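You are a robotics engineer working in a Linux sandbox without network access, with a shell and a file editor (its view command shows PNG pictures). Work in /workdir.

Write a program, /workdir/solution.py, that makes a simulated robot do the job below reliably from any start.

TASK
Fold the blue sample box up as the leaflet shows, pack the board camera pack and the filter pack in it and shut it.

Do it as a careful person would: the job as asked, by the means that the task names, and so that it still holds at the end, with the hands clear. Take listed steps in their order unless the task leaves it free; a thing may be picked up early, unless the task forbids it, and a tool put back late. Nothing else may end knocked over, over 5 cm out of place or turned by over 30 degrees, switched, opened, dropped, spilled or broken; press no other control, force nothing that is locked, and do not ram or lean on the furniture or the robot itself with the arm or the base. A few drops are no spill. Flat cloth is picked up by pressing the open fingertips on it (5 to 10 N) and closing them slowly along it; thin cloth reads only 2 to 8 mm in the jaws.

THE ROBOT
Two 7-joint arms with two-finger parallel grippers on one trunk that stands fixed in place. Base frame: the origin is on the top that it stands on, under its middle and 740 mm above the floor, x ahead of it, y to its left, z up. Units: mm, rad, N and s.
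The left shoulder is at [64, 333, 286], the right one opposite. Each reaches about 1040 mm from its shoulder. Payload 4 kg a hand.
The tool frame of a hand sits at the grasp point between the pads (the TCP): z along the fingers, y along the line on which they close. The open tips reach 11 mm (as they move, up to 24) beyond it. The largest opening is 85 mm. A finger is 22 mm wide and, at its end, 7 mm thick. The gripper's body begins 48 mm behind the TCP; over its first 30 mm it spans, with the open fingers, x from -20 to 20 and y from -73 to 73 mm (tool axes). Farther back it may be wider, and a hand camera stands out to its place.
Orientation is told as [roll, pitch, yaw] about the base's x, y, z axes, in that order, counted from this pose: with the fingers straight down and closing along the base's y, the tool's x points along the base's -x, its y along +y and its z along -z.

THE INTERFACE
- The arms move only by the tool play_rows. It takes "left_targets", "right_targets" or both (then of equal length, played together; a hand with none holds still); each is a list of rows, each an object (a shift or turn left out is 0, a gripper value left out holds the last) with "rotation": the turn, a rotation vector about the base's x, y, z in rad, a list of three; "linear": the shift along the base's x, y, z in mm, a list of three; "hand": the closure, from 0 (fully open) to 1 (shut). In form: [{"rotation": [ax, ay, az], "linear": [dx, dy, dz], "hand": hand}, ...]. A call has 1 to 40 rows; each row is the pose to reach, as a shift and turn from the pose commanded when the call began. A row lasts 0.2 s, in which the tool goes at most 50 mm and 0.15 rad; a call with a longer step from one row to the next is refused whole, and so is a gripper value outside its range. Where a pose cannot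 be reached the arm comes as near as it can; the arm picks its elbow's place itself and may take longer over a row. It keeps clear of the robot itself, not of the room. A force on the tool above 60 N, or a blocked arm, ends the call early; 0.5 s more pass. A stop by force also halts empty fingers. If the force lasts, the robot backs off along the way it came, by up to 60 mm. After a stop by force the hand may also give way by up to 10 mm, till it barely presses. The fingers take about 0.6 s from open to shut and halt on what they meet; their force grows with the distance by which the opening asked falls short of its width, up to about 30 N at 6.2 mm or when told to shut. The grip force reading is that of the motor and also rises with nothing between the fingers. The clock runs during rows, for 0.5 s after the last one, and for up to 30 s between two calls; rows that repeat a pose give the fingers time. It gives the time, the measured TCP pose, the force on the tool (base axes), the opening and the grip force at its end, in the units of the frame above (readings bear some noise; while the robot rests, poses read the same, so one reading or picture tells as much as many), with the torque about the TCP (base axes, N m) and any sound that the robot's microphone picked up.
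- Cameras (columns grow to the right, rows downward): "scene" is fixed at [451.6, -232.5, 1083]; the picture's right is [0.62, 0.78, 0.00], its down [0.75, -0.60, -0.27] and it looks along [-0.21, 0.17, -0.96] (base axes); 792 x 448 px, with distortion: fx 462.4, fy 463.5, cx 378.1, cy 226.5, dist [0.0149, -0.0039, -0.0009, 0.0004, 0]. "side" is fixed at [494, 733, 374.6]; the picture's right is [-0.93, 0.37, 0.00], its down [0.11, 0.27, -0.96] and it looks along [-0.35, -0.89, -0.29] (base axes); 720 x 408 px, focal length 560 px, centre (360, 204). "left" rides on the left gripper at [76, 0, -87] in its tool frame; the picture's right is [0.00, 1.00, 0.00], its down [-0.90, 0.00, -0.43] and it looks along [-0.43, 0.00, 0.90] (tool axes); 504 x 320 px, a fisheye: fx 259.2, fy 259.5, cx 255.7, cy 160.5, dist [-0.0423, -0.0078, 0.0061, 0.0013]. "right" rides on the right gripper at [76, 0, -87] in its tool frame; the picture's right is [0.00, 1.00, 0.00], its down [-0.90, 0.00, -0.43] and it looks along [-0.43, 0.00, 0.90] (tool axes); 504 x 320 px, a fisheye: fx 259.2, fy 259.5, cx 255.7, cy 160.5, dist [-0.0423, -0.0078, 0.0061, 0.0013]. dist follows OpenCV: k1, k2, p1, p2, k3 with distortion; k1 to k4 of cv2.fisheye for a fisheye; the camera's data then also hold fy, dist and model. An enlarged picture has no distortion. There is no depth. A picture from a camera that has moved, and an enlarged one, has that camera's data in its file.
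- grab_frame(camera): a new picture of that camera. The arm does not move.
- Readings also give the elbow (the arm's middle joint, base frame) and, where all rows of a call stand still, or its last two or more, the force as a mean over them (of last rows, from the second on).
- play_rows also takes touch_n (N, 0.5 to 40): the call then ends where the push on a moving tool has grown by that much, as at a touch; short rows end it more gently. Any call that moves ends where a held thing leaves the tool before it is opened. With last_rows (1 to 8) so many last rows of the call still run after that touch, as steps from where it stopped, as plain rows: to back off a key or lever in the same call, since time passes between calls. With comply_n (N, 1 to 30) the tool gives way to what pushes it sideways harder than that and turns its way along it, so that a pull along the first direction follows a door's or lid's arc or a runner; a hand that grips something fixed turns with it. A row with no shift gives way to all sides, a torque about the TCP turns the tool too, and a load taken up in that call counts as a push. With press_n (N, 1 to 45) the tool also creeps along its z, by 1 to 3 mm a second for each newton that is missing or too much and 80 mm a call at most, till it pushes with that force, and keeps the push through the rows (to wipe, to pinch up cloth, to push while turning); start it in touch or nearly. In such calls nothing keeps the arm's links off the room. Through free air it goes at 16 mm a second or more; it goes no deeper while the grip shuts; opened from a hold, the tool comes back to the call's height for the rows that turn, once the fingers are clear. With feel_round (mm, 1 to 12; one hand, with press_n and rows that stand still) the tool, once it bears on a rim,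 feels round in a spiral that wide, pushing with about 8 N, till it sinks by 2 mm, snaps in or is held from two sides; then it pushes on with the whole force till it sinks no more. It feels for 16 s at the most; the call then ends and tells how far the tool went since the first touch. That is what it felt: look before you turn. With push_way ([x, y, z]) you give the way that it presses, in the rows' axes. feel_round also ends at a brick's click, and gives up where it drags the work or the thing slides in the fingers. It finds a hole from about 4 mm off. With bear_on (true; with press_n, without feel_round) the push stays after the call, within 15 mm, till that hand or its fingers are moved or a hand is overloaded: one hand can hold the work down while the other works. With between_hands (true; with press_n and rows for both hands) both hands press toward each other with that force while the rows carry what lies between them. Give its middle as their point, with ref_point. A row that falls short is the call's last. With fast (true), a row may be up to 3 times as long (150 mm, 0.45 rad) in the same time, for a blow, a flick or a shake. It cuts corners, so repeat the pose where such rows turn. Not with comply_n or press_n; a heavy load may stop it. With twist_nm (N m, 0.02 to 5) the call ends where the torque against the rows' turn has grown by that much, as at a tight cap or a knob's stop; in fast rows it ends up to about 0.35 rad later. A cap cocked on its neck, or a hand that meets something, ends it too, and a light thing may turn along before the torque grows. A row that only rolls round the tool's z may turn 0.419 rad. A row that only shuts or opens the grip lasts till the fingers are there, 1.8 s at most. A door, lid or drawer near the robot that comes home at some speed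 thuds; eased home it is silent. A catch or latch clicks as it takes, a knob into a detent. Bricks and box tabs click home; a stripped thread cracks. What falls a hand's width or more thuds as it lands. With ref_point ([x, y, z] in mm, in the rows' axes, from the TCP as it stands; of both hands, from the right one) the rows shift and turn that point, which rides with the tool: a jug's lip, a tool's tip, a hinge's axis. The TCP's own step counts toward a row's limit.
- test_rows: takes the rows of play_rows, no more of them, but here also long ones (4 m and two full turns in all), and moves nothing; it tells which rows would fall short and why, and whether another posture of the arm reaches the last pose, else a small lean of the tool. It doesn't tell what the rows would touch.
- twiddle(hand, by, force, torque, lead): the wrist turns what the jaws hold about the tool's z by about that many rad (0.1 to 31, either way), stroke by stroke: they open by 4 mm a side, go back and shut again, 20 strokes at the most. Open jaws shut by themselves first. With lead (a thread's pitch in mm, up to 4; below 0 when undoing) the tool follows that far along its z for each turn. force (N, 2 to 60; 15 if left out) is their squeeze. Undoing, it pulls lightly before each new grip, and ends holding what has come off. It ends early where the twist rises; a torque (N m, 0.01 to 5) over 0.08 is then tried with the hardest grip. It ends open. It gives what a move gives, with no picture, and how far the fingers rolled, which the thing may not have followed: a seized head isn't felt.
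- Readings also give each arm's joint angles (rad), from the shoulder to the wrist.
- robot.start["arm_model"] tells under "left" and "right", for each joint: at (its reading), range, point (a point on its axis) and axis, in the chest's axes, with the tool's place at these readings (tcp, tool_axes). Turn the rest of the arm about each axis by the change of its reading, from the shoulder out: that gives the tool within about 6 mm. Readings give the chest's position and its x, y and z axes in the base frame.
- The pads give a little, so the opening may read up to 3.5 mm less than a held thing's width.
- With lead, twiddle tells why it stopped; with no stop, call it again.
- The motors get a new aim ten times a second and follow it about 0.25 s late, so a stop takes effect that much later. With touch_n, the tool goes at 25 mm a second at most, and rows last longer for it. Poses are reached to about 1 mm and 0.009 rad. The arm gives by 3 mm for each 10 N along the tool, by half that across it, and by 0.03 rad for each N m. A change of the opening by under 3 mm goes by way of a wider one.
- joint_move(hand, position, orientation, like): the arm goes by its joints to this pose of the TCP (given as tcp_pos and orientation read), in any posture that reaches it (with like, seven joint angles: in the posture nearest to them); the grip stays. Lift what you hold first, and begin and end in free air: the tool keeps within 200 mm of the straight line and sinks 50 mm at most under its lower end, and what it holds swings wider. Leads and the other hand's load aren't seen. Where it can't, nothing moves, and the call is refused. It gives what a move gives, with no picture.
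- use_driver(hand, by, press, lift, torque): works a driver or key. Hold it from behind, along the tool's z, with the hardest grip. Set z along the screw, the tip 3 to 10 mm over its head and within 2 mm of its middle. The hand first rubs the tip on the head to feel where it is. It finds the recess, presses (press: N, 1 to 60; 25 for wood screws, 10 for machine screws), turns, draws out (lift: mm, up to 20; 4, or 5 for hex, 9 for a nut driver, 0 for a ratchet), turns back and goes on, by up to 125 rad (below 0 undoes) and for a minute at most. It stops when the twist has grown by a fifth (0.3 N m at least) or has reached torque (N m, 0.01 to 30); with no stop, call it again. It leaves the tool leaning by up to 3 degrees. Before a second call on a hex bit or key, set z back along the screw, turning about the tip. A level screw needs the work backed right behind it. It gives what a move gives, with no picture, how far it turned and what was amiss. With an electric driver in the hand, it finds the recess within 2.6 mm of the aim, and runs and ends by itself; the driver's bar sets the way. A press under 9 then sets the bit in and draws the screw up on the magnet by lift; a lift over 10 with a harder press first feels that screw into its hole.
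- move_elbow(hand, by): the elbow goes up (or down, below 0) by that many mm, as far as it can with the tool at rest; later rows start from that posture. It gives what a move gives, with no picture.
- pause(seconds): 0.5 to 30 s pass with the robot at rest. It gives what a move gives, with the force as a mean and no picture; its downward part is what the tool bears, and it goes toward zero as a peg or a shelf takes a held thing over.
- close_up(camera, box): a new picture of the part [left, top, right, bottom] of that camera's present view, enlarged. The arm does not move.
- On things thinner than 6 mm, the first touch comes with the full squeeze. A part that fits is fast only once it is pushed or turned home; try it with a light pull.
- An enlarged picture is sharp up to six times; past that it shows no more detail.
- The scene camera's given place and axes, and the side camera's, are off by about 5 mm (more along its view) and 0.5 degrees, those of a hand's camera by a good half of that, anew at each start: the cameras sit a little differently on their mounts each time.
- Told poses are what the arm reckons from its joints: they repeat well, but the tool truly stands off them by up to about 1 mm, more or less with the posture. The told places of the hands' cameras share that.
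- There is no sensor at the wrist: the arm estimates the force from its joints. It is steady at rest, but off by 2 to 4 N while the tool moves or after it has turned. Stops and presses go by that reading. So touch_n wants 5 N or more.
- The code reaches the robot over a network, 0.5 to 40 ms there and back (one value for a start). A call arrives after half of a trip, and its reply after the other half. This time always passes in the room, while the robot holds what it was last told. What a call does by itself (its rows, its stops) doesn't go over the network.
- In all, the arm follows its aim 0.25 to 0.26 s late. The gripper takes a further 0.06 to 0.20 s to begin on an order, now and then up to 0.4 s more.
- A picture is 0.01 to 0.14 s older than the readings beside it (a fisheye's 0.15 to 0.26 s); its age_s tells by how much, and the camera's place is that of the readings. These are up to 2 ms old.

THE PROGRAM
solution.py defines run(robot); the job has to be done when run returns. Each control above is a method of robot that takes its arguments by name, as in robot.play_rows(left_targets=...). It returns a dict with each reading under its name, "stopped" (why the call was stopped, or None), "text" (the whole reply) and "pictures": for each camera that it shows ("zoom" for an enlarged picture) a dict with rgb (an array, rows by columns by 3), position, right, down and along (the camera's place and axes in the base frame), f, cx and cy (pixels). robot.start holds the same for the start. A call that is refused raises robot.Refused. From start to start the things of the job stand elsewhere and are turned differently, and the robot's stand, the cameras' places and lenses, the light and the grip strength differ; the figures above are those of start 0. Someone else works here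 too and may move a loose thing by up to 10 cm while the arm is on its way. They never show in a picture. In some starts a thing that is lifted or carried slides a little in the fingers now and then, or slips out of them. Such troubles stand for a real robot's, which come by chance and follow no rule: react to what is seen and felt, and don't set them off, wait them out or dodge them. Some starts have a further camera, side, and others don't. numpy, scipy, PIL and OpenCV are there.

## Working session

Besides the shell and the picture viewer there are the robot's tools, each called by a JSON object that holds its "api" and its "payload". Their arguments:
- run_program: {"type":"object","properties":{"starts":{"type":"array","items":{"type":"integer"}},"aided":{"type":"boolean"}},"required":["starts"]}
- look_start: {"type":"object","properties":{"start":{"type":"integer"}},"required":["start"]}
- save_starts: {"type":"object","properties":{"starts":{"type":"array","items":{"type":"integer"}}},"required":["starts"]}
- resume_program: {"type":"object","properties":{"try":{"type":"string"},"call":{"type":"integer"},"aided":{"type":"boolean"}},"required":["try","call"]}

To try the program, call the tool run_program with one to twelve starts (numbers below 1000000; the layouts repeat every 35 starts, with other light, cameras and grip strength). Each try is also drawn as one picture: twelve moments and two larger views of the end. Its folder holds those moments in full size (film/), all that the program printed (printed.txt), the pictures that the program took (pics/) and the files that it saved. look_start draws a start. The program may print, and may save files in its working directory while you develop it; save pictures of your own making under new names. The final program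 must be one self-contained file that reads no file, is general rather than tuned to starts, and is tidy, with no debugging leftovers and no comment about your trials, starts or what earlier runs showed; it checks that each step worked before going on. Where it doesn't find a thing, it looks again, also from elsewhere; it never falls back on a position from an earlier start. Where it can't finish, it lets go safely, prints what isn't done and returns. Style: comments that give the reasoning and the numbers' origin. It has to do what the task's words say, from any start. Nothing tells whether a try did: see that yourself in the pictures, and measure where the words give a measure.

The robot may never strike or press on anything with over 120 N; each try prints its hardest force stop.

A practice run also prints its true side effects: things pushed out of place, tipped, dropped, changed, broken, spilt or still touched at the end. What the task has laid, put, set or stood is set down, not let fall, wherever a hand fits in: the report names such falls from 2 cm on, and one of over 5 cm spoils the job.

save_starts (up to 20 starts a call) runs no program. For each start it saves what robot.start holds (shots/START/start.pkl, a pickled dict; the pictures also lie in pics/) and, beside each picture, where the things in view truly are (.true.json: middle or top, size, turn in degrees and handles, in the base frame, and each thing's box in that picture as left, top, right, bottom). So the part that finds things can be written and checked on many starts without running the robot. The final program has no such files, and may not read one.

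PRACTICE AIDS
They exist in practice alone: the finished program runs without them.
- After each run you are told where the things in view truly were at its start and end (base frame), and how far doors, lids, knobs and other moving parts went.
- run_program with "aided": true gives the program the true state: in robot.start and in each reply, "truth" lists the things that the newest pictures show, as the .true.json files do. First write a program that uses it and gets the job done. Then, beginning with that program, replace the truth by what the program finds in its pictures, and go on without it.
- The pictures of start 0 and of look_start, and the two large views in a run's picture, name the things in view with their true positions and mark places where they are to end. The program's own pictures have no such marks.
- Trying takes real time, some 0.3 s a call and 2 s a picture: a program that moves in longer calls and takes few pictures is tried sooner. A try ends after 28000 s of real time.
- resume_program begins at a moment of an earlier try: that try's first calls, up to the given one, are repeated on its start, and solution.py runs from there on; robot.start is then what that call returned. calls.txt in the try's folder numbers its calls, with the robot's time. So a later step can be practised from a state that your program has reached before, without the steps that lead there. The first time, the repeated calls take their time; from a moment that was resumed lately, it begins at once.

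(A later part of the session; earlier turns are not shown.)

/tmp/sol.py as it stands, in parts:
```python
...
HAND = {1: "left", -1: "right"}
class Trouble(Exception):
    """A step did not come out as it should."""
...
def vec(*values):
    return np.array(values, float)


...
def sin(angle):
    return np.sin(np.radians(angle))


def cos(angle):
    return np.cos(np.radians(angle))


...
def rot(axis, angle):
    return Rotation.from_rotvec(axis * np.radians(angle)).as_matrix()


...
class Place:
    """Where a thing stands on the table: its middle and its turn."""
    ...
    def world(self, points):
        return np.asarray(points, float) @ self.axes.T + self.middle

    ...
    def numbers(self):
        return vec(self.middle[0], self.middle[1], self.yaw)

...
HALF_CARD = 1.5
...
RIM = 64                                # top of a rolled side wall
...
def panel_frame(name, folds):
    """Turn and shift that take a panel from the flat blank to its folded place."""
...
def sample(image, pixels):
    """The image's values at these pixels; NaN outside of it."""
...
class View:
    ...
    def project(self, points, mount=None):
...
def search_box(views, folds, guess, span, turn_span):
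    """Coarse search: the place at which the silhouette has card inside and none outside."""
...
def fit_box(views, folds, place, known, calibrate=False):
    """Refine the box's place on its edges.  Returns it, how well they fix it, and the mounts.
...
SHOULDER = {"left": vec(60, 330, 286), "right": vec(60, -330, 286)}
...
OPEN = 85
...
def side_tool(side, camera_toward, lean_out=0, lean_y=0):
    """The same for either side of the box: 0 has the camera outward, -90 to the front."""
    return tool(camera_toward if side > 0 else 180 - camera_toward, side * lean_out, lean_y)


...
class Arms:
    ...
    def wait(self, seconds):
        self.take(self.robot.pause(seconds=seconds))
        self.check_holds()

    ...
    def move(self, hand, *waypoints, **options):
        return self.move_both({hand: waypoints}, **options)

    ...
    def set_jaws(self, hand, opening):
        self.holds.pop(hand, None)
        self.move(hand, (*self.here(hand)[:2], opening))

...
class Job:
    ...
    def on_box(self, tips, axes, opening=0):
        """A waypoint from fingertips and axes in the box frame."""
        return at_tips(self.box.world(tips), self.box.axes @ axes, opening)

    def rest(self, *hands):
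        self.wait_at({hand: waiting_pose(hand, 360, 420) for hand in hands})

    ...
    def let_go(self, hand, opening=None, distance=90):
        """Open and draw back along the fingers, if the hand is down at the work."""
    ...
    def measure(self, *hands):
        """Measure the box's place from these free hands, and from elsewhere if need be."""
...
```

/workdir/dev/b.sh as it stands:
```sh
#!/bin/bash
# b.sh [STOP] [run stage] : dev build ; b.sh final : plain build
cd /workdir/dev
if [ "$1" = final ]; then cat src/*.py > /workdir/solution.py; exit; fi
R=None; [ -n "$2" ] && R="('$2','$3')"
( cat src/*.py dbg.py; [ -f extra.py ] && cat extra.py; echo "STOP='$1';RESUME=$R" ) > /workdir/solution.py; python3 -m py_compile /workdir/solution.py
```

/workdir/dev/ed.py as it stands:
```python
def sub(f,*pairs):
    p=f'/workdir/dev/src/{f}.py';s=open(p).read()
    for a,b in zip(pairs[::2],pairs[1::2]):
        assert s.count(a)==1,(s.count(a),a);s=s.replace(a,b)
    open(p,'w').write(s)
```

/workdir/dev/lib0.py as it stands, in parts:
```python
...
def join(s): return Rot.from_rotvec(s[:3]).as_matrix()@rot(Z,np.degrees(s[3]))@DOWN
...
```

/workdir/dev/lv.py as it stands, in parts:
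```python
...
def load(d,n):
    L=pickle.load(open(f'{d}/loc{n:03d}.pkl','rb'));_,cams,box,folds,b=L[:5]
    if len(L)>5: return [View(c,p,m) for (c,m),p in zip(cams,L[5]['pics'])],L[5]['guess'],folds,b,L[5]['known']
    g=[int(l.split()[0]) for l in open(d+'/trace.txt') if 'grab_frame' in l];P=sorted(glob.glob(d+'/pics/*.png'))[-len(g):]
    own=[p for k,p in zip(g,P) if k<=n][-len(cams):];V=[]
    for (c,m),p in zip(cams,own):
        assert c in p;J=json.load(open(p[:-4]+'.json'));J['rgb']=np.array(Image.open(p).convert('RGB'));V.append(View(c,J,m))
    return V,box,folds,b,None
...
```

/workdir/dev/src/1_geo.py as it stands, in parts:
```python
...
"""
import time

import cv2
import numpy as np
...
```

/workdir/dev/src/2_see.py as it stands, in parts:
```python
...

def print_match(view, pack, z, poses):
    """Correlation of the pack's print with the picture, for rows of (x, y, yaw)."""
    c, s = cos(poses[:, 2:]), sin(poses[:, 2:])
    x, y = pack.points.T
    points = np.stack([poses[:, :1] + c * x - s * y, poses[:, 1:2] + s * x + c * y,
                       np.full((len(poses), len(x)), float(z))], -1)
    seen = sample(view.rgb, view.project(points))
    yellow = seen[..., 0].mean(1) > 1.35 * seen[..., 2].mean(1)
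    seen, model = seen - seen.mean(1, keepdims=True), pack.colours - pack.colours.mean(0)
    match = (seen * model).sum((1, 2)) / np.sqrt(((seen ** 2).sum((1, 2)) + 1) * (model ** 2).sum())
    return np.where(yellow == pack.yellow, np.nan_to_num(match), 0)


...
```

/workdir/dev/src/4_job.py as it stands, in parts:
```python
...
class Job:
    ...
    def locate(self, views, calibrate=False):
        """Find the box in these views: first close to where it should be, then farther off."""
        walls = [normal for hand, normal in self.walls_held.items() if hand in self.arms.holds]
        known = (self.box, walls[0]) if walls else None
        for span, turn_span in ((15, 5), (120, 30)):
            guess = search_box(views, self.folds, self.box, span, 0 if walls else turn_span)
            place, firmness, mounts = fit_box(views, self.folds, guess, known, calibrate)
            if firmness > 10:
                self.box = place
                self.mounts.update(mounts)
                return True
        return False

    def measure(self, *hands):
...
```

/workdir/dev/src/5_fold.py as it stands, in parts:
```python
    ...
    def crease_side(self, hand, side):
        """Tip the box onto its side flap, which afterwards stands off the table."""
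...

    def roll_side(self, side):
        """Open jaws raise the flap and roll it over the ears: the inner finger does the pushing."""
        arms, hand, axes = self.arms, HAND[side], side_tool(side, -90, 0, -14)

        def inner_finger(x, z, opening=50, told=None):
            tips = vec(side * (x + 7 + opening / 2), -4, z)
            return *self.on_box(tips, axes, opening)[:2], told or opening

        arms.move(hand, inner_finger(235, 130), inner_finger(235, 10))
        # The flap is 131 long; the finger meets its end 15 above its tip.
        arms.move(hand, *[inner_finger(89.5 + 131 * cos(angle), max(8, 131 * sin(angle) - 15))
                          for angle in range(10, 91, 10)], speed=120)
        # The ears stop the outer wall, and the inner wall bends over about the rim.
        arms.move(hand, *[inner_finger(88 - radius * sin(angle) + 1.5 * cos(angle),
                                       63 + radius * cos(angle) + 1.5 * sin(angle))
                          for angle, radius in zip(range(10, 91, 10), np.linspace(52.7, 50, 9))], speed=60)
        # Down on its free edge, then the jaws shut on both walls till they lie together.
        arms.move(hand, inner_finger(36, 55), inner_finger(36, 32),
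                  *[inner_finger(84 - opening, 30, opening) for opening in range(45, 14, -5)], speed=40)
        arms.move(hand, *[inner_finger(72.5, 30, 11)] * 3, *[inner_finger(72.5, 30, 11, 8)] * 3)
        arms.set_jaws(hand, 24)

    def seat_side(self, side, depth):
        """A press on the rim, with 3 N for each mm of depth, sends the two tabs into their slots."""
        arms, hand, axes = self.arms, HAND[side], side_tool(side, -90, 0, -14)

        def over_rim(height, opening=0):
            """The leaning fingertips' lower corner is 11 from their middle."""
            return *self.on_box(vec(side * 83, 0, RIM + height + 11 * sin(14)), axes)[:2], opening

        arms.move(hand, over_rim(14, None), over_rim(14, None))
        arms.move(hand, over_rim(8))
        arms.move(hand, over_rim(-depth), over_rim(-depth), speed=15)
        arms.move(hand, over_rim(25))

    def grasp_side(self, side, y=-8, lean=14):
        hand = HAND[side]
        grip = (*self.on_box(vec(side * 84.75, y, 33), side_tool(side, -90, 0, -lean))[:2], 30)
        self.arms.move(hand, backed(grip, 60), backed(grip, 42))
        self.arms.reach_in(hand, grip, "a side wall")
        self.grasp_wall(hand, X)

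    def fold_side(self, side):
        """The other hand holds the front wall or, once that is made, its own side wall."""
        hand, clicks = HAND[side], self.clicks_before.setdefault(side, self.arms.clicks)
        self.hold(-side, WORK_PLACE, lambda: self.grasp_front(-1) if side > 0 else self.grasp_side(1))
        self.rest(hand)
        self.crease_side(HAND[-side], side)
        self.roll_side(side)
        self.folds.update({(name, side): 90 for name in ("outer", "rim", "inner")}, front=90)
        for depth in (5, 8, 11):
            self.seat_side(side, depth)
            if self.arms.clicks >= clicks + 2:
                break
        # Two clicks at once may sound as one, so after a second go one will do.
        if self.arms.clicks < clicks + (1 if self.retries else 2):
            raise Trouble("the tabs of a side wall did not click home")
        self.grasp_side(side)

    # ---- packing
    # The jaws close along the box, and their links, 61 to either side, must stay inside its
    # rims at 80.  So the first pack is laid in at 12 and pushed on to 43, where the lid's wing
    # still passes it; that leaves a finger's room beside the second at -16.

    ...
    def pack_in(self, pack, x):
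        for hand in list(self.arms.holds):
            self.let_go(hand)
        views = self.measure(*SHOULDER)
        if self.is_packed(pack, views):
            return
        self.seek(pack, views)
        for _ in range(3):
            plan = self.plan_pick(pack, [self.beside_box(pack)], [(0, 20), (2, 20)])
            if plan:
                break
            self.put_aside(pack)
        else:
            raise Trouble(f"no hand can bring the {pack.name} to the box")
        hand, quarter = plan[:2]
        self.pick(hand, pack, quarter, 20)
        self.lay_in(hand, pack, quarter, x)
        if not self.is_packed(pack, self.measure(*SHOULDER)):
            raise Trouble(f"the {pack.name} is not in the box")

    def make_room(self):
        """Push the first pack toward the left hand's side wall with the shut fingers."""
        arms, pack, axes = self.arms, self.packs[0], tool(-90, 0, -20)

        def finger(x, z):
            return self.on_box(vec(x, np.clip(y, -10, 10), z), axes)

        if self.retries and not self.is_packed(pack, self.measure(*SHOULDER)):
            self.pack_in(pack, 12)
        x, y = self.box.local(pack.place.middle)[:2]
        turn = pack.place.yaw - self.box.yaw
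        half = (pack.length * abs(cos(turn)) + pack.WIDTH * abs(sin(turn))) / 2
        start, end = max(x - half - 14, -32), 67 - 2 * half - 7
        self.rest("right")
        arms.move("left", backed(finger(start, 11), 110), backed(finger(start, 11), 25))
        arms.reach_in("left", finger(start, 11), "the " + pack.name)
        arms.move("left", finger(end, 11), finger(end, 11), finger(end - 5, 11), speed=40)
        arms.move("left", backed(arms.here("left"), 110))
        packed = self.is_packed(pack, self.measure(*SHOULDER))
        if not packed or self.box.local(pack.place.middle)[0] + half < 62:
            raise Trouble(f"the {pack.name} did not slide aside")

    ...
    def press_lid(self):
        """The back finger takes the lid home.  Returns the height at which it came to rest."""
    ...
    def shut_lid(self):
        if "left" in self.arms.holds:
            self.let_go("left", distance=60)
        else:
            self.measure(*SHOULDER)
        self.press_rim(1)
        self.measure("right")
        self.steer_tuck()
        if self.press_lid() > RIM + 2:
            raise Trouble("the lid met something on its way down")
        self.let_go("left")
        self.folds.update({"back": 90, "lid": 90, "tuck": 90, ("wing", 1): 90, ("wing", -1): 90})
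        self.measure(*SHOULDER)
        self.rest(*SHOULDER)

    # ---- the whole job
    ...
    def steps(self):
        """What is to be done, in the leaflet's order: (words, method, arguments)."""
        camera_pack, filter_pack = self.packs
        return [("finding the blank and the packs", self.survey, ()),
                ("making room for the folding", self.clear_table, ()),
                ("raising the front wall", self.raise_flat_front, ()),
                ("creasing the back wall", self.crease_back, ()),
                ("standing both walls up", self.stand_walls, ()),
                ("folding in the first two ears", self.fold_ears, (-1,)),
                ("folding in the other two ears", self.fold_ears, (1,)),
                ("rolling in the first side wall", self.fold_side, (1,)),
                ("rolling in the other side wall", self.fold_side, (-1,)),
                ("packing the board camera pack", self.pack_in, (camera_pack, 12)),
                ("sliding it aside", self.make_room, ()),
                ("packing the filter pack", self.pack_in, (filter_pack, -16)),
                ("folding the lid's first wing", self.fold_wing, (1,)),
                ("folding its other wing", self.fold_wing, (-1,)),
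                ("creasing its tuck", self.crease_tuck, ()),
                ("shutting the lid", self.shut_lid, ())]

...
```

```bash
cd /workdir/dev; cat lv.py; ls ../runs/042_start5/pics | grep png | tail -12; python3 - <<'E'
import cv2,glob,numpy as np
fs=sorted(glob.glob('/workdir/runs/042_start5/pics/*.png'))[-4:]
print(fs)
ims=[cv2.resize(cv2.imread(f),(882,560),interpolation=cv2.INTER_CUBIC) for f in fs]
cv2.imwrite('a.png',np.vstack([np.hstack(ims[:2]),np.hstack(ims[2:])]))
E
```

```text
# lv.py run [n,n..] : redo the locates of a run and draw them
import sys,glob,pickle,json,os
src=''.join(open(f).read() for f in sorted(glob.glob('/workdir/dev/src/*.py')));exec(src)
from PIL import Image
np.set_printoptions(precision=1,suppress=True,linewidth=200)
def load(d,n):
    L=pickle.load(open(f'{d}/loc{n:03d}.pkl','rb'));_,cams,box,folds,b=L[:5]
    if len(L)>5: return [View(c,p,m) for (c,m),p in zip(cams,L[5]['pics'])],L[5]['guess'],folds,b,L[5]['known']
    g=[int(l.split()[0]) for l in open(d+'/trace.txt') if 'grab_frame' in l];P=sorted(glob.glob(d+'/pics/*.png'))[-len(g):]
    own=[p for k,p in zip(g,P) if k<=n][-len(cams):];V=[]
    for (c,m),p in zip(cams,own):
        assert c in p;J=json.load(open(p[:-4]+'.json'));J['rgb']=np.array(Image.open(p).convert('RGB'));V.append(View(c,J,m))
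    return V,box,folds,b,None
def draw(v,place,folds,k=3):
    im=cv2.resize(np.uint8(np.clip(v.rgb*1.3,0,255)),None,fx=k,fy=k,interpolation=cv2.INTER_CUBIC)
    p,n,_=silhouette(v,place,folds);px=v.project(place.world(p))
    for q in px: cv2.circle(im,tuple(np.int32((q+.5)*k)),1,(255,0,0),-1)
    for q in find_edges(v,place,folds,4)[2]: cv2.circle(im,tuple(np.int32((q+.5)*k)),1,(0,255,0),-1)
    c=np.int32(np.clip(v.project(place.world(vec(0,20,30))),(110,80),(np.array(v.rgb.shape[1::-1])-(110,80)))*k)
    return im[c[1]-80*k:c[1]+80*k,c[0]-110*k:c[0]+110*k]
if __name__=='__main__':
    d=glob.glob(f'/workdir/runs/{sys.argv[1]}*')[0];ims=[]
    N=eval(sys.argv[2]) if len(sys.argv)>2 else sorted(int(f[-7:-4]) for f in glob.glob(d+'/loc*.pkl'))
    for n in N:
        V,box,folds,b,known=load(d,n);T=Place(*b['centre'][:2],b['yaw'])
        g=search_box(V,folds,Place(*box),15,0 if known else 5);pl,f,_=fit_box(V,folds,g,known and (Place(*known[0]),known[1]))
        print(n,[v.camera for v in V],'guess',g.numbers()-T.numbers(),'err',pl.numbers()-T.numbers(),round(f))
        ims+=[draw(v,T,folds) for v in V]
    ims=ims[:9]
    while len(ims)%3: ims.append(ims[0]*0)
    Image.fromarray(np.vstack([np.hstack(ims[i:i+3]) for i in range(0,len(ims),3)])).save('/workdir/dev/a.png')
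296_right.png
298_left.png
299_right.png
306_left.png
319_left.png
327_right.png
340_right.png
342_right.png
359_right.png
373_left.png
374_right.png
376_scene.png
['/workdir/runs/042_start5/pics/359_right.png', '/workdir/runs/042_start5/pics/373_left.png', '/workdir/runs/042_start5/pics/374_right.png', '/workdir/runs/042_start5/pics/376_scene.png']
```

View /workdir/dev/a.png

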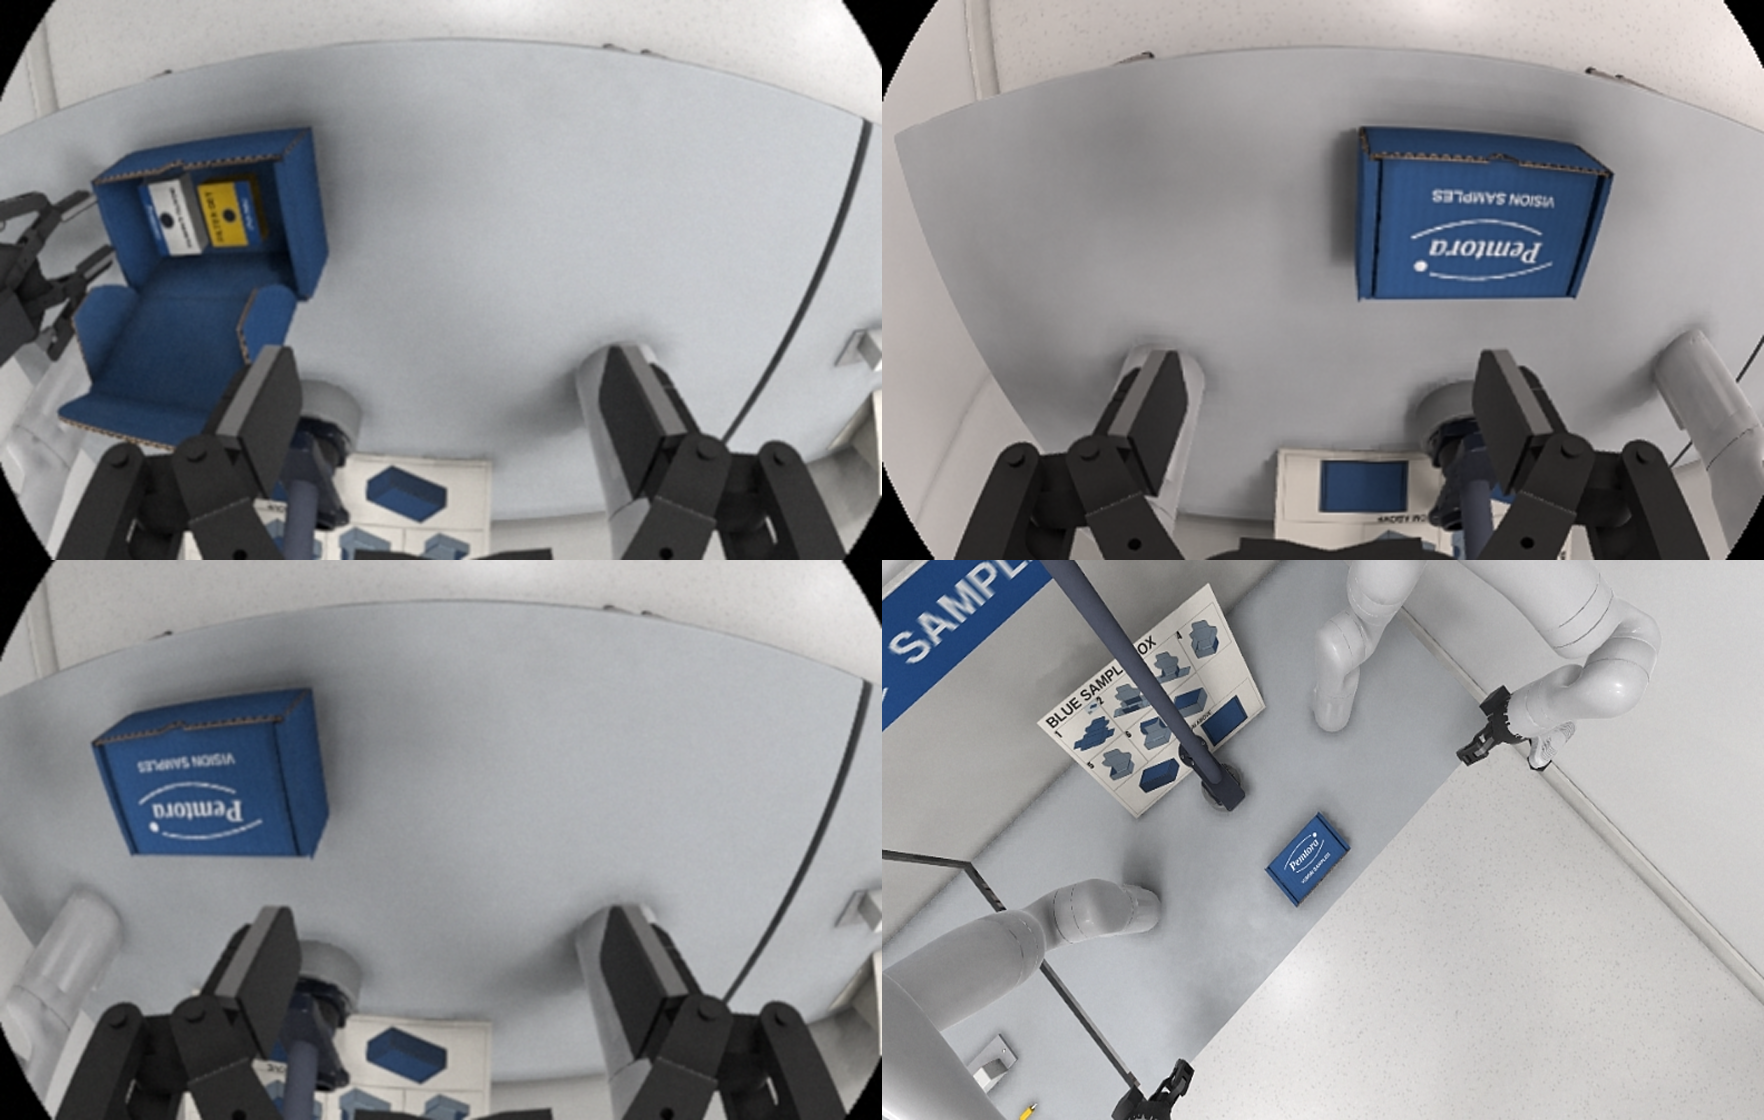

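```bash
cd /workdir/dev; cp -r src src_042; cat ed.py; PYTHONPATH=. python3 - <<'E'
from ed import sub
s=open('src/5_fold.py').read()
a=s.index("    def roll_side(self, side):");b=s.index("    def seat_side(")
s=s[:a]+'''    def inner_finger(self, side, x, z, opening=50):
        """Jaws that stand across a side wall, with the back of the inner finger at x."""
        tips = vec(side * (x + 7 + opening / 2), -4, z)
        return self.on_box(tips, side_tool(side, -90, 0, -14), opening)

    def bend_side(self, side):
        """The inner finger raises the flap and bends it over the ears."""
        arms, hand, finger = self.arms, HAND[side], partial(self.inner_finger, side)
        arms.move(hand, finger(235, 130), finger(235, 10))
        # The flap is 131 long; the finger meets its end 15 above its tip.
        arms.move(hand, *[finger(89.5 + 131 * cos(angle), max(8, 131 * sin(angle) - 15))
                          for angle in range(10, 91, 10)], speed=120)
        # The rim is too narrow to be bent by itself, so it has to turn square while the inner
        # wall's crease is still whole: a push close to the two creases favours the outer one.
        radii = (52, 52, 50, 44, 36, 30, 28, 28, 28)
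        arms.move(hand, *[finger(88 - radius * sin(angle) + HALF_CARD * cos(angle),
                                 63 + radius * cos(angle) + HALF_CARD * sin(angle))
                          for angle, radius in zip(range(10, 91, 10), radii)], speed=60)
        arms.move(hand, finger(60, 56.5), speed=15)
        arms.wait(2)

    def catch_side(self, side):
        """A flap that has sprung back stands half open: the outer finger raises it."""
        def outer_finger(x, z, lean, opening=OPEN):
            tips = vec(side * x, -4, z) + rot(Y, side * lean) @ (-side * opening / 2 * X)
            return self.on_box(tips, side_tool(side, -90, lean, -14), opening)

        arms, hand = self.arms, HAND[side]
        arms.move(hand, *[outer_finger(144, z, 15) for z in (150, 110, 28)])
        arms.move(hand, *[outer_finger(91 + 60 * cos(angle), 52 * sin(angle), 5 + angle / 4.5)
                          for angle in (45, 60, 75, 90)],
                  *[outer_finger(90, 52, 25, opening) for opening in (75, 65, 55)], speed=80)

    def roll_side(self, side):
        """Down over the inner wall's free edge, and the jaws narrow till both walls lie together."""
        arms, hand, finger = self.arms, HAND[side], partial(self.inner_finger, side)
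        arms.move(hand, finger(34, 54), finger(34, 33), speed=60)
        arms.move(hand, *[finger(84 - opening, z, opening) for opening, z in (
            (43, 27), (36, 22), (29, 18), (22, 16), (16, 15))], speed=40)
        # The squeeze alone would lift the tabs, so the pads also draw the inner wall down.
        arms.move(hand, *[(*finger(72.5, z, 11)[:2], 7) for z in (15, 15, 15, 15, 11, 8)], speed=15)
        arms.set_jaws(hand, 24)

'''+s[b:]
open('src/5_fold.py','w').write(s)
sub('5_fold','''        self.crease_side(HAND[-side], side)
        self.roll_side(side)
        self.folds.update({(name, side): 90 for name in ("outer", "rim", "inner")}, front=90)
        for depth''','''        if ("inner", side) in self.folds:
            self.catch_side(side)
        else:
            self.crease_side(HAND[-side], side)
            self.bend_side(side)
        self.folds.update({("outer", side): 45, ("rim", side): 40, ("inner", side): 57})
        self.roll_side(side)
        for depth''',
'''did not click home")
        self.grasp_side(side)
''','''did not click home")
        self.folds.update({(name, side): 90 for name in ("outer", "rim", "inner")}, front=90)
''',
'''        start, end = max(x - half - 14, -32), 67 - 2 * half - 7
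''','''        # At the height of the pack's top, a finger is 12 thick.
        start, end = max(x - half - 17, -32), 68 - 2 * half - 12
''',
'''pushed on to 43, where the lid's wing
    # still passes it; that leaves a finger's room beside the second at -16.''','''pushed on to 44, where the lid's wing
    # still passes it; that leaves a finger's room beside the second at -17.''',
'(filter_pack, -16)','(filter_pack, -17)',
'''        for hand in list(self.arms.holds):
            self.let_go(hand)
        views''','''        for hand in list(self.arms.holds):
            self.let_go(hand)
        views''',
'''        if self.press_lid() > RIM + 2:
            raise Trouble("the lid met something on its way down")
        self.let_go("left")
        self.folds.update({"back": 90, "lid": 90, "tuck": 90, ("wing", 1): 90, ("wing", -1): 90})
        self.measure(*SHOULDER)
        self.rest(*SHOULDER)
''','''        if self.press_lid() > RIM + 1:
            raise Trouble("the lid met something on its way down")
        self.let_go("left")
        self.folds.update(lid=89, tuck=89)
        views = self.measure(*SHOULDER)
        self.folds["lid"] = min(lid_angle(views, self.box), 89)
        if self.folds["lid"] < 85:
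            raise Trouble("the lid did not stay shut")
        self.rest(*SHOULDER)
''')
sub('1_geo','import time\n','import time\nfrom functools import partial\n')
sub('2_see','''def print_match(''','''def lid_angle(views, place):
    """The lid's fold: only at its true angle do two views agree on where its white print lies."""
    x, y = np.meshgrid(np.arange(-70., 70), np.arange(125., 212))
    outside = np.c_[x.ravel(), y.ravel(), np.zeros(x.size)]

    def agreement(angle):
        turn, shift = panel_frame("lid", {"back": 90, "lid": angle})
        points = place.world(outside @ turn.T + shift)
        seen = [np.nan_to_num(sample(view.bright, view.project(points))) for view in views[:2]]
        return np.corrcoef(*seen)[0, 1]

    return max(range(20, 101), key=agreement)


def print_match(''')
sub('4_job','''        """Find the box in these views: first close to where it should be, then farther off."""''','''        """Find the box in these views: close to where it should be and, if it is loose, farther off."""''',
'''        for span, turn_span in ((15, 5), (120, 30)):
            guess = search_box(views, self.folds, self.box, span, 0 if walls else turn_span)
            place, firmness, mounts = fit_box(views, self.folds, guess, known, calibrate)
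            if firmness > 10:
                self.box = place
                self.mounts.update(mounts)
                return True
        return False
''','''        # The flat blank shows many more edges than the folded box, and so do its false fits.
        enough, fits = 10 if self.folds else 50, []
        for span, turn_span in ((15, 5), (120, 30)):
            guess = search_box(views, self.folds, self.box, span, 0 if walls else turn_span)
            fits.append(fit_box(views, self.folds, guess, known, calibrate))
            if fits[-1][1] > (enough if self.arms.holds or self.arms.pressing else 130):
                break
        place, firmness, mounts = max(fits, key=lambda fit: fit[1])
        if firmness > enough:
            self.box = place
            self.mounts.update(mounts)
        return firmness > enough
''')
E
cat > t5.py <<'E'
from lv import *
import time
d='/workdir/runs/042_start5'
V,box,folds,b,known=load(d,329)
for fo in (folds,{**folds,'back':86,'lid':89,'tuck':89,('wing',1):92,('wing',-1):92}):
    pl,f,_=fit_box(V,fo,Place(*box),None);print(pl.numbers(),f,lid_angle(V,pl))
for d,N in (('042_start5',(45,216,231,240,242,256,259,329)),('042_start31',(55,117,168,178,190))):
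  d='/workdir/runs/'+d
  for n in N:
    V,box,folds,b,known=load(d,n);T=Place(*b['centre'][:2],b['yaw']);o=[]
    for g0 in (Place(*box),Place(*(T.numbers()+(50,-70,12))),Place(*(T.numbers()+(0,25,0)))):
      for span,ts in ((15,5),(120,30)):
        t=time.time();g=search_box(V,folds,g0,span,ts);pl,f,_=fit_box(V,folds,g,None);o.append(f'{pl.numbers()-T.numbers()} f{f:.0f} {time.time()-t:.1f}s')
    print(n,' | '.join(o))
E
python3 t5.py
```

```text
def sub(f,*pairs):
    p=f'/workdir/dev/src/{f}.py';s=open(p).read()
    for a,b in zip(pairs[::2],pairs[1::2]):
        assert s.count(a)==1,(s.count(a),a);s=s.replace(a,b)
    open(p,'w').write(s)
[265.4  40.   89.7] 79.33135753764483 92
[265.   40.   89.9] 59.339508387330966 92
45 [-0.8 -0.1 -0.5] f224 0.2s | [-0.8 -0.1 -0.5] f224 0.4s | [ 42.4 -79.3  15.7] f2 0.1s | [-0.8 -0.1 -0.5] f224 0.4s | [-0.8 -0.1 -0.5] f224 0.2s | [-0.8 -0.1 -0.5] f224 0.4s
216 [-1.6 -0.1 -0.2] f46 0.1s | [-1.6 -0.1 -0.2] f46 0.3s | [-10.9 -31.4 -11.5] f2 0.1s | [-1.6 -0.  -0.1] f47 0.4s | [-1.5  0.3 -0. ] f49 0.1s | [-1.6 -0.  -0.1] f47 0.3s
231 [-1.4 -0.1 -0.1] f50 0.1s | [-1.4 -0.1 -0.1] f50 0.3s | [ 35. -60.  12.] f0 0.1s | [-1.4  0.  -0. ] f52 0.4s | [-1.4  0.3  0.1] f50 0.1s | [-1.4  0.  -0. ] f51 0.4s
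240 [-1.4 -0.2 -0.2] f46 0.2s | [-1.4 -0.2 -0.2] f46 0.4s | [ 19.5 -70.1   3.3] f1 0.1s | [-1.4 -0.  -0.2] f48 0.5s | [-1.4  0.3 -0.1] f50 0.2s | [-1.4  0.1 -0.1] f49 0.5s
242 [-1.4 -0.1 -0.2] f46 0.2s | [-1.4 -0.1 -0.2] f46 0.4s | [ 19.3 -70.    3.6] f1 0.1s | [-1.4  0.1 -0.2] f47 0.6s | [-1.4  0.5 -0. ] f47 0.2s | [-1.4  0.2 -0.1] f48 0.5s
256 [-1.3 -0.3 -0.1] f48 0.1s | [-1.3 -0.3 -0.1] f48 0.4s | [ 14.6 -79.4   7.4] f0 0.1s | [-1.3 -0.2 -0.1] f49 0.5s | [-1.2  0.2  0.1] f48 0.2s | [-1.2  0.1  0. ] f50 0.5s
259 [-1.3 -0.2 -0.1] f49 0.2s | [-1.3 -0.2 -0.1] f49 0.3s | [ 40. -80.  17.] f0 0.1s | [-1.3 -0.1 -0. ] f51 0.4s | [-1.2  0.2  0.1] f49 0.1s | [-1.2  0.   0. ] f51 0.3s
329 [-0.6 -0.  -0.3] f79 0.1s | [-0.6 -0.  -0.3] f79 0.4s | [ 39.  -61.5  15.8] f0 0.1s | [-0.6 -0.  -0.2] f80 0.3s | [-0.6  0.  -0.3] f79 0.1s | [-0.6 -0.  -0.3] f80 0.5s
55 [-0.1  0.1 -0.2] f144 0.2s | [-0.1  0.1 -0.2] f144 0.4s | [ 32.7 -54.9  15.7] f26 0.1s | [-0.1  0.1 -0.2] f144 0.4s | [-0.1  0.2 -0.2] f142 0.1s | [-0.1  0.1 -0.2] f144 0.5s
117 [-0.2 -0.1 -0.4] f173 0.2s | [-0.2 -0.1 -0.4] f173 0.4s | [ 35.1 -78.9  16.1] f7 0.1s | [-0.2 -0.1 -0.4] f174 0.3s | [-0.2 -0.1 -0.4] f174 0.1s | [-0.2 -0.1 -0.4] f173 0.4s
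168 [-13.  -65.9 -16. ] f32 0.1s | [ 0.2 -0.5  0.2] f223 0.3s | [ 27.9 -77.3   9.5] f14 0.1s | [ 0.2 -0.5  0.2] f222 0.3s | [ 0.2 -0.5  0.2] f223 0.2s | [ 0.2 -0.5  0.2] f223 0.4s
178 [-0.1  0.3 -0.2] f205 0.2s | [-0.1  0.3 -0.2] f205 0.3s | [ 37.7 -64.7  10.3] f12 0.1s | [-0.1  0.3 -0.2] f205 0.3s | [-0.1  0.3 -0.2] f205 0.1s | [-0.1  0.3 -0.2] f205 0.3s
190 [-0.  -0.4  0.2] f231 0.2s | [-0.  -0.4  0.2] f231 0.4s | [ 61.9 -81.    1.6] f20 0.1s | [-0.  -0.4  0.2] f230 0.3s | [-0.  -0.4  0.2] f230 0.2s | [-0.  -0.4  0.2] f231 0.4s
```

```bash
cd /workdir/dev; timeout 550 python3 mock.py "[32]" full 2>&1 | tail -30; ./b.sh; tail -2 ../solution.py
```

```text
Traceback (most recent call last):
  File "/workdir/dev/mock.py", line 79, in <module>
    for n in eval(sys.argv[1]): go(n,sys.argv[2]=='full',float(sys.argv[3]) if len(sys.argv)>3 else 0)
                                ~~^^^^^^^^^^^^^^^^^^^^^^^^^^^^^^^^^^^^^^^^^^^^^^^^^^^^^^^^^^^^^^^^^^^^
  File "/workdir/dev/mock.py", line 74, in go
    m.stage=st.__name__;st(*args)
                        ~~^^^^^^^
  File "/tmp/sol.py", line 1764, in shut_lid
    self.folds["lid"] = min(lid_angle(views, self.box), 89)
                            ~~~~~~~~~^^^^^^^^^^^^^^^^^
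  File "/tmp/sol.py", line 418, in lid_angle
    return max(range(20, 101), key=agreement)
  File "/tmp/sol.py", line 415, in agreement
    seen = [np.nan_to_num(sample(view.bright, view.project(points))) for view in views[:2]]
                                 ^^^^^^^^^^^
AttributeError: 'NoneType' object has no attribute 'bright'
    job.look('scene');print(f'[{p.n}] END real{time.time()-t0:.0f}',p.state(True));print(' '*3000)
STOP='';RESUME=None
```

```bash
cd /workdir/dev; cat mock.py; cat q.sh t.sh
```

```text
import glob,sys,pickle,traceback,collections
for f in sorted(glob.glob('src/*.py')):
    if f.endswith('5_fold.py'): continue
src=''.join(open(f).read() for f in sorted(glob.glob('src/*.py')));open('/tmp/sol.py','w').write(src);exec(compile(src,'/tmp/sol.py','exec'))
from map import truth
from ik import Arm
np.set_printoptions(precision=0,suppress=True,linewidth=200)
class Mock:
    class Refused(Exception): pass
    def __init__(s,n):
        s.start=pickle.load(open(f'/workdir/shots/{n}/start.pkl','rb'));s.P={h:(np.array(s.start[h+'_tcp_pos']),Arms.LEVEL.copy()) for h in SHOULDER};s.t=0;s.n=0;s.worst={};s.o={'left':85,'right':85};s.hh={};s.A={h:Arm(s.start['arm_model'][h]) for h in SHOULDER};s.q={h:np.array(s.start[h+'_joint angles']) for h in SHOULDER};s.ev=[]
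    def rep(s,text='',stopped=None):
        s.n+=1;o={'text':text,'stopped':stopped,'time_s':s.t}
        for h,(p,R) in s.P.items(): o[h+'_tcp_pos']=p;o[h+'_orientation']=Rotation.from_matrix(R@Arms.LEVEL).as_euler('xyz');o[h+'_opening']=85;o[h+'_joint angles']=s.q[h];o[h+'_ft_force']=[0,0,0]
        return o
    def pause(s,seconds): s.t+=seconds;return s.rep()
    def joint_move(s,hand,position,orientation,like): s.P[hand]=(np.array(position),Rotation.from_euler('xyz',orientation).as_matrix()@Arms.LEVEL);s.q[hand]=s.A[hand].elbow_up(s.A[hand].solve(np.array(like),*s.P[hand]));s.t+=7;s.ev.append(f'JM{hand[0]}@{s.stage}');return s.rep()
    def move_elbow(s,hand,by): s.q[hand]=s.A[hand].elbow_up(s.q[hand]);s.t+=2;s.ev.append('e');return s.rep()
    def play_rows(s,**k):
        st=[x for x in traceback.extract_stack() if x.filename=='/tmp/sol.py' and x.name not in('play','move','move_both','shift','touch','set_jaws','grasp','press','pin','let_go','rise','grasp_wall','ease','hover','rest')];w=st[-1].name if st else '?'
        rows={h:k[h+'_targets'] for h in SHOULDER if h+'_targets' in k};P0=dict(s.P);N=len(next(iter(rows.values())));assert N<=40
        early='touch_n' in k and w not in('reach_in','lay_in','put_aside','press_lid')
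        for i in range(N):
            for h in rows:
                r=rows[h][i];f=.5 if early else 1;new=(P0[h][0]+f*np.array(r['linear']),Rotation.from_rotvec(r['rotation']).as_matrix()@P0[h][1])
                assert np.linalg.norm(new[0]-s.P[h][0])<=50 and np.linalg.norm(rotvec(new[1]@s.P[h][1].T))<=.15,(w,h)
                s.P[h]=new;p,R=new;wr=p-WRIST*R[:,2];B=p+HAND_BALLS[:,:3]@R.T
                g={"wd":np.linalg.norm(wr-SHOULDER[h])-250,'leaf':((334-B[:,0])*cos(36)+B[:,2]*sin(36)-HAND_BALLS[:,3])[2:].min(),'spin':175-abs(wrap(np.degrees(tilt_and_spin(h,p,R)[3])-heading(wr-SHOULDER[h])))}
                q0=s.q[h];s.q[h],err=s.A[h].step(q0,p,R);Q=np.degrees(s.q[h]);g['ikerr']=10-4*err;g['q7']=175-abs(Q[6]);g['q135']=175-abs(Q[[0,2,4]]).max();g['q6']=117-abs(Q[5])
                if s.n>2: g['q2']=Q[1]+5
                for nm,(foot,head,rad) in zip(('mast','mast','base','base'),POSTS):
                    sh=np.clip((B-foot)@(head-foot)/np.sum((head-foot)**2),0,1);g[nm]=min(g.get(nm,999),(np.linalg.norm(B-foot-sh[:,None]*(head-foot),axis=1)-HAND_BALLS[:,3]).min()-rad)
                Bs=[p+HAND_BALLS[:,:3]@R.T for p,R in s.P.values()];g['HH']=(np.linalg.norm(Bs[0][:,None]-Bs[1][None],axis=2)-HAND_BALLS[:,3][:,None]-HAND_BALLS[:,3]).min()
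                for a,v in g.items():
                    if v<8 and v<s.worst.get((w,h[0],a),99): s.worst[w,h[0],a]=v
        s.t+=.2*N+.5
        return s.rep('stopped in row 1: as much as was asked','touch') if early else s.rep('heard: click')
def grasp(self,hand,least,most,what): self.set_jaws(hand,0);self.holds[hand]=least
Arms.grasp=grasp;Job.look=lambda s,*c:[None];Job.fold_seen=lambda *a:90;rng=np.random.default_rng(0)
def go(n,full,noise=0):
    T=truth(n);m=Mock(n);j=Job(m);b=T['blue sample box'];log=[];where={}
    off=lambda:rng.normal(0,noise,3)*vec(1,1,.2)
    for p in j.packs: where[p.name]=Place(*(vec(*T[p.name]['centre'][:2],T[p.name]['yaw'])))
    def survey():
        j.take_posture();j.hover(*SHOULDER)
        j.box=Place(*(vec(*b['centre'][:2],b['yaw'])+off()));j.leaflet_ahead=j.box.yaw<0
        for p in j.packs: p.place=where[p.name]
    def loc(*a,**k):
        if not j.folds and noise: j.box=Place(*(j.box.numbers()+off()*.15))
        return True
    j.survey=survey;j.locate=loc;j.spot=lambda *a:True;inbox=set();j.is_packed=lambda p,v:p.name in inbox
    def cw(hand,pack,goal,q,l,old=j.carrying_way):
        if traceback.extract_stack()[-2].name=='put_aside': where[pack.name]=goal
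        return old(hand,pack,goal,q,l)
    j.carrying_way=cw
    def seek(p,v=()):
        if not v: j.rest(*SHOULDER)
        p.place=where[p.name]
    j.seek=seek
    def li(hand,pack,q,x,old=j.lay_in): old(hand,pack,q,x);inbox.add(pack.name);pack.place=Place(*j.box.world(vec(x,5,0))[:2],0)
    j.lay_in=li
    def ip(p,v):
        if m.stage=='make_room': p.place=Place(*j.box.world(vec(43,5,0))[:2],0)
        return p.name in inbox
    j.is_packed=ip
    for nm in('drag','push','pick'):
        def w(*a,old=getattr(j,nm),nm=nm):
            r=old(*a);log.append(f'{nm}{j.box.numbers()}' if nm!='pick' else f'pick({a[0][0]},{a[1].name[0]},q{a[2]},{a[3]},{a[1].place.middle[:2]})');return r
        setattr(j,nm,w)
    try:
        for _,st,args in j.steps():
            if full or st.__name__ in('survey','clear_table','raise_flat_front','pack_in','make_room'):
                if st.__name__=='pack_in' and args[1]>0 and not full: j.box=WORK_PLACE;j.arms.holds={};j.arms.pressing=set();[j.arms.reset_posture(h,waiting_pose(h,320,150)) for h in SHOULDER]
                m.stage=st.__name__;st(*args)
    except Trouble as e: log.append('TROUBLE '+str(e))
    W={k:round(v) for k,v in m.worst.items() if (k[2]!='leaf' or j.leaflet_ahead) and (full or v<0)}
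    print(n,f'n{m.n} t{m.t:.0f}',' '.join(log),' '.join(m.ev),' '.join(f'{a}/{h}/{k}={v}' for (a,h,k),v in W.items()))
if __name__=='__main__':
    for n in eval(sys.argv[1]): go(n,sys.argv[2]=='full',float(sys.argv[3]) if len(sys.argv)>3 else 0)
#!/bin/bash
./p.sh ${1:-1} 200 | sed -E 's/ (F=90|F=89|[lr][fb]e=(90|89)|[lr]o=(90|89)|[lr]t=8.|[lr]i=9.)//g'
#!/bin/bash
# t.sh from to [run] : trace lines
d=$(ls -d /workdir/runs/${3}* | sort -V | tail -1)
awk -v a=$1 -v b=$2 '$1>=a && $1<=b' $d/trace.txt | sed -E 's/play_rows //; s/_run_code:88\///; s/:[0-9]+//g; s/ t=[0-9]+//' | cut -c1-${W:-200}
```

```bash
cd /workdir/dev; sed -i 's/^Arms.grasp=grasp;/lid_angle=lambda *a:90;Arms.grasp=grasp;/; s/return s.rep(.stopped in row 1: as much as was asked.,.touch.) if early else s.rep(.heard: click.)/return s.rep("stopped in row 1: as much as was asked","touch") if early else s.rep("heard: click")/' mock.py; timeout 550 python3 mock.py "[32]" full 2>&1 | tail -30; ./b.sh
```

```text
32 n278 t569 pick(r,b,q2,40,[ 208. -333.]) pick(l,f,q2,20,[ 81. 159.]) drag[210.   0. 104.] pick(r,b,q2,20,[ 245. -372.]) pick(l,f,q2,20,[245. 372.]) JMr@survey JMl@survey e e e e e e raise_front/l/HH=3 hold/r/HH=6 crease_back/r/spin=6 crease_back/r/q7=6 crease_back/l/spin=-4 stand_front_wall/l/spin=6 stand_back_wall/l/spin=4 stand_back_wall/l/q7=3 stand_back_wall/l/mast=5 nudge_back_wall/r/q2=6 nudge_back_wall/l/q2=6 fold_wing/l/q2=4 fold_wing/r/q2=5 crease_tuck/r/q2=3 crease_tuck/r/q7=7 press_rim/l/wd=2 steer_tuck/r/q7=7 shut_lid/l/wd=3
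```

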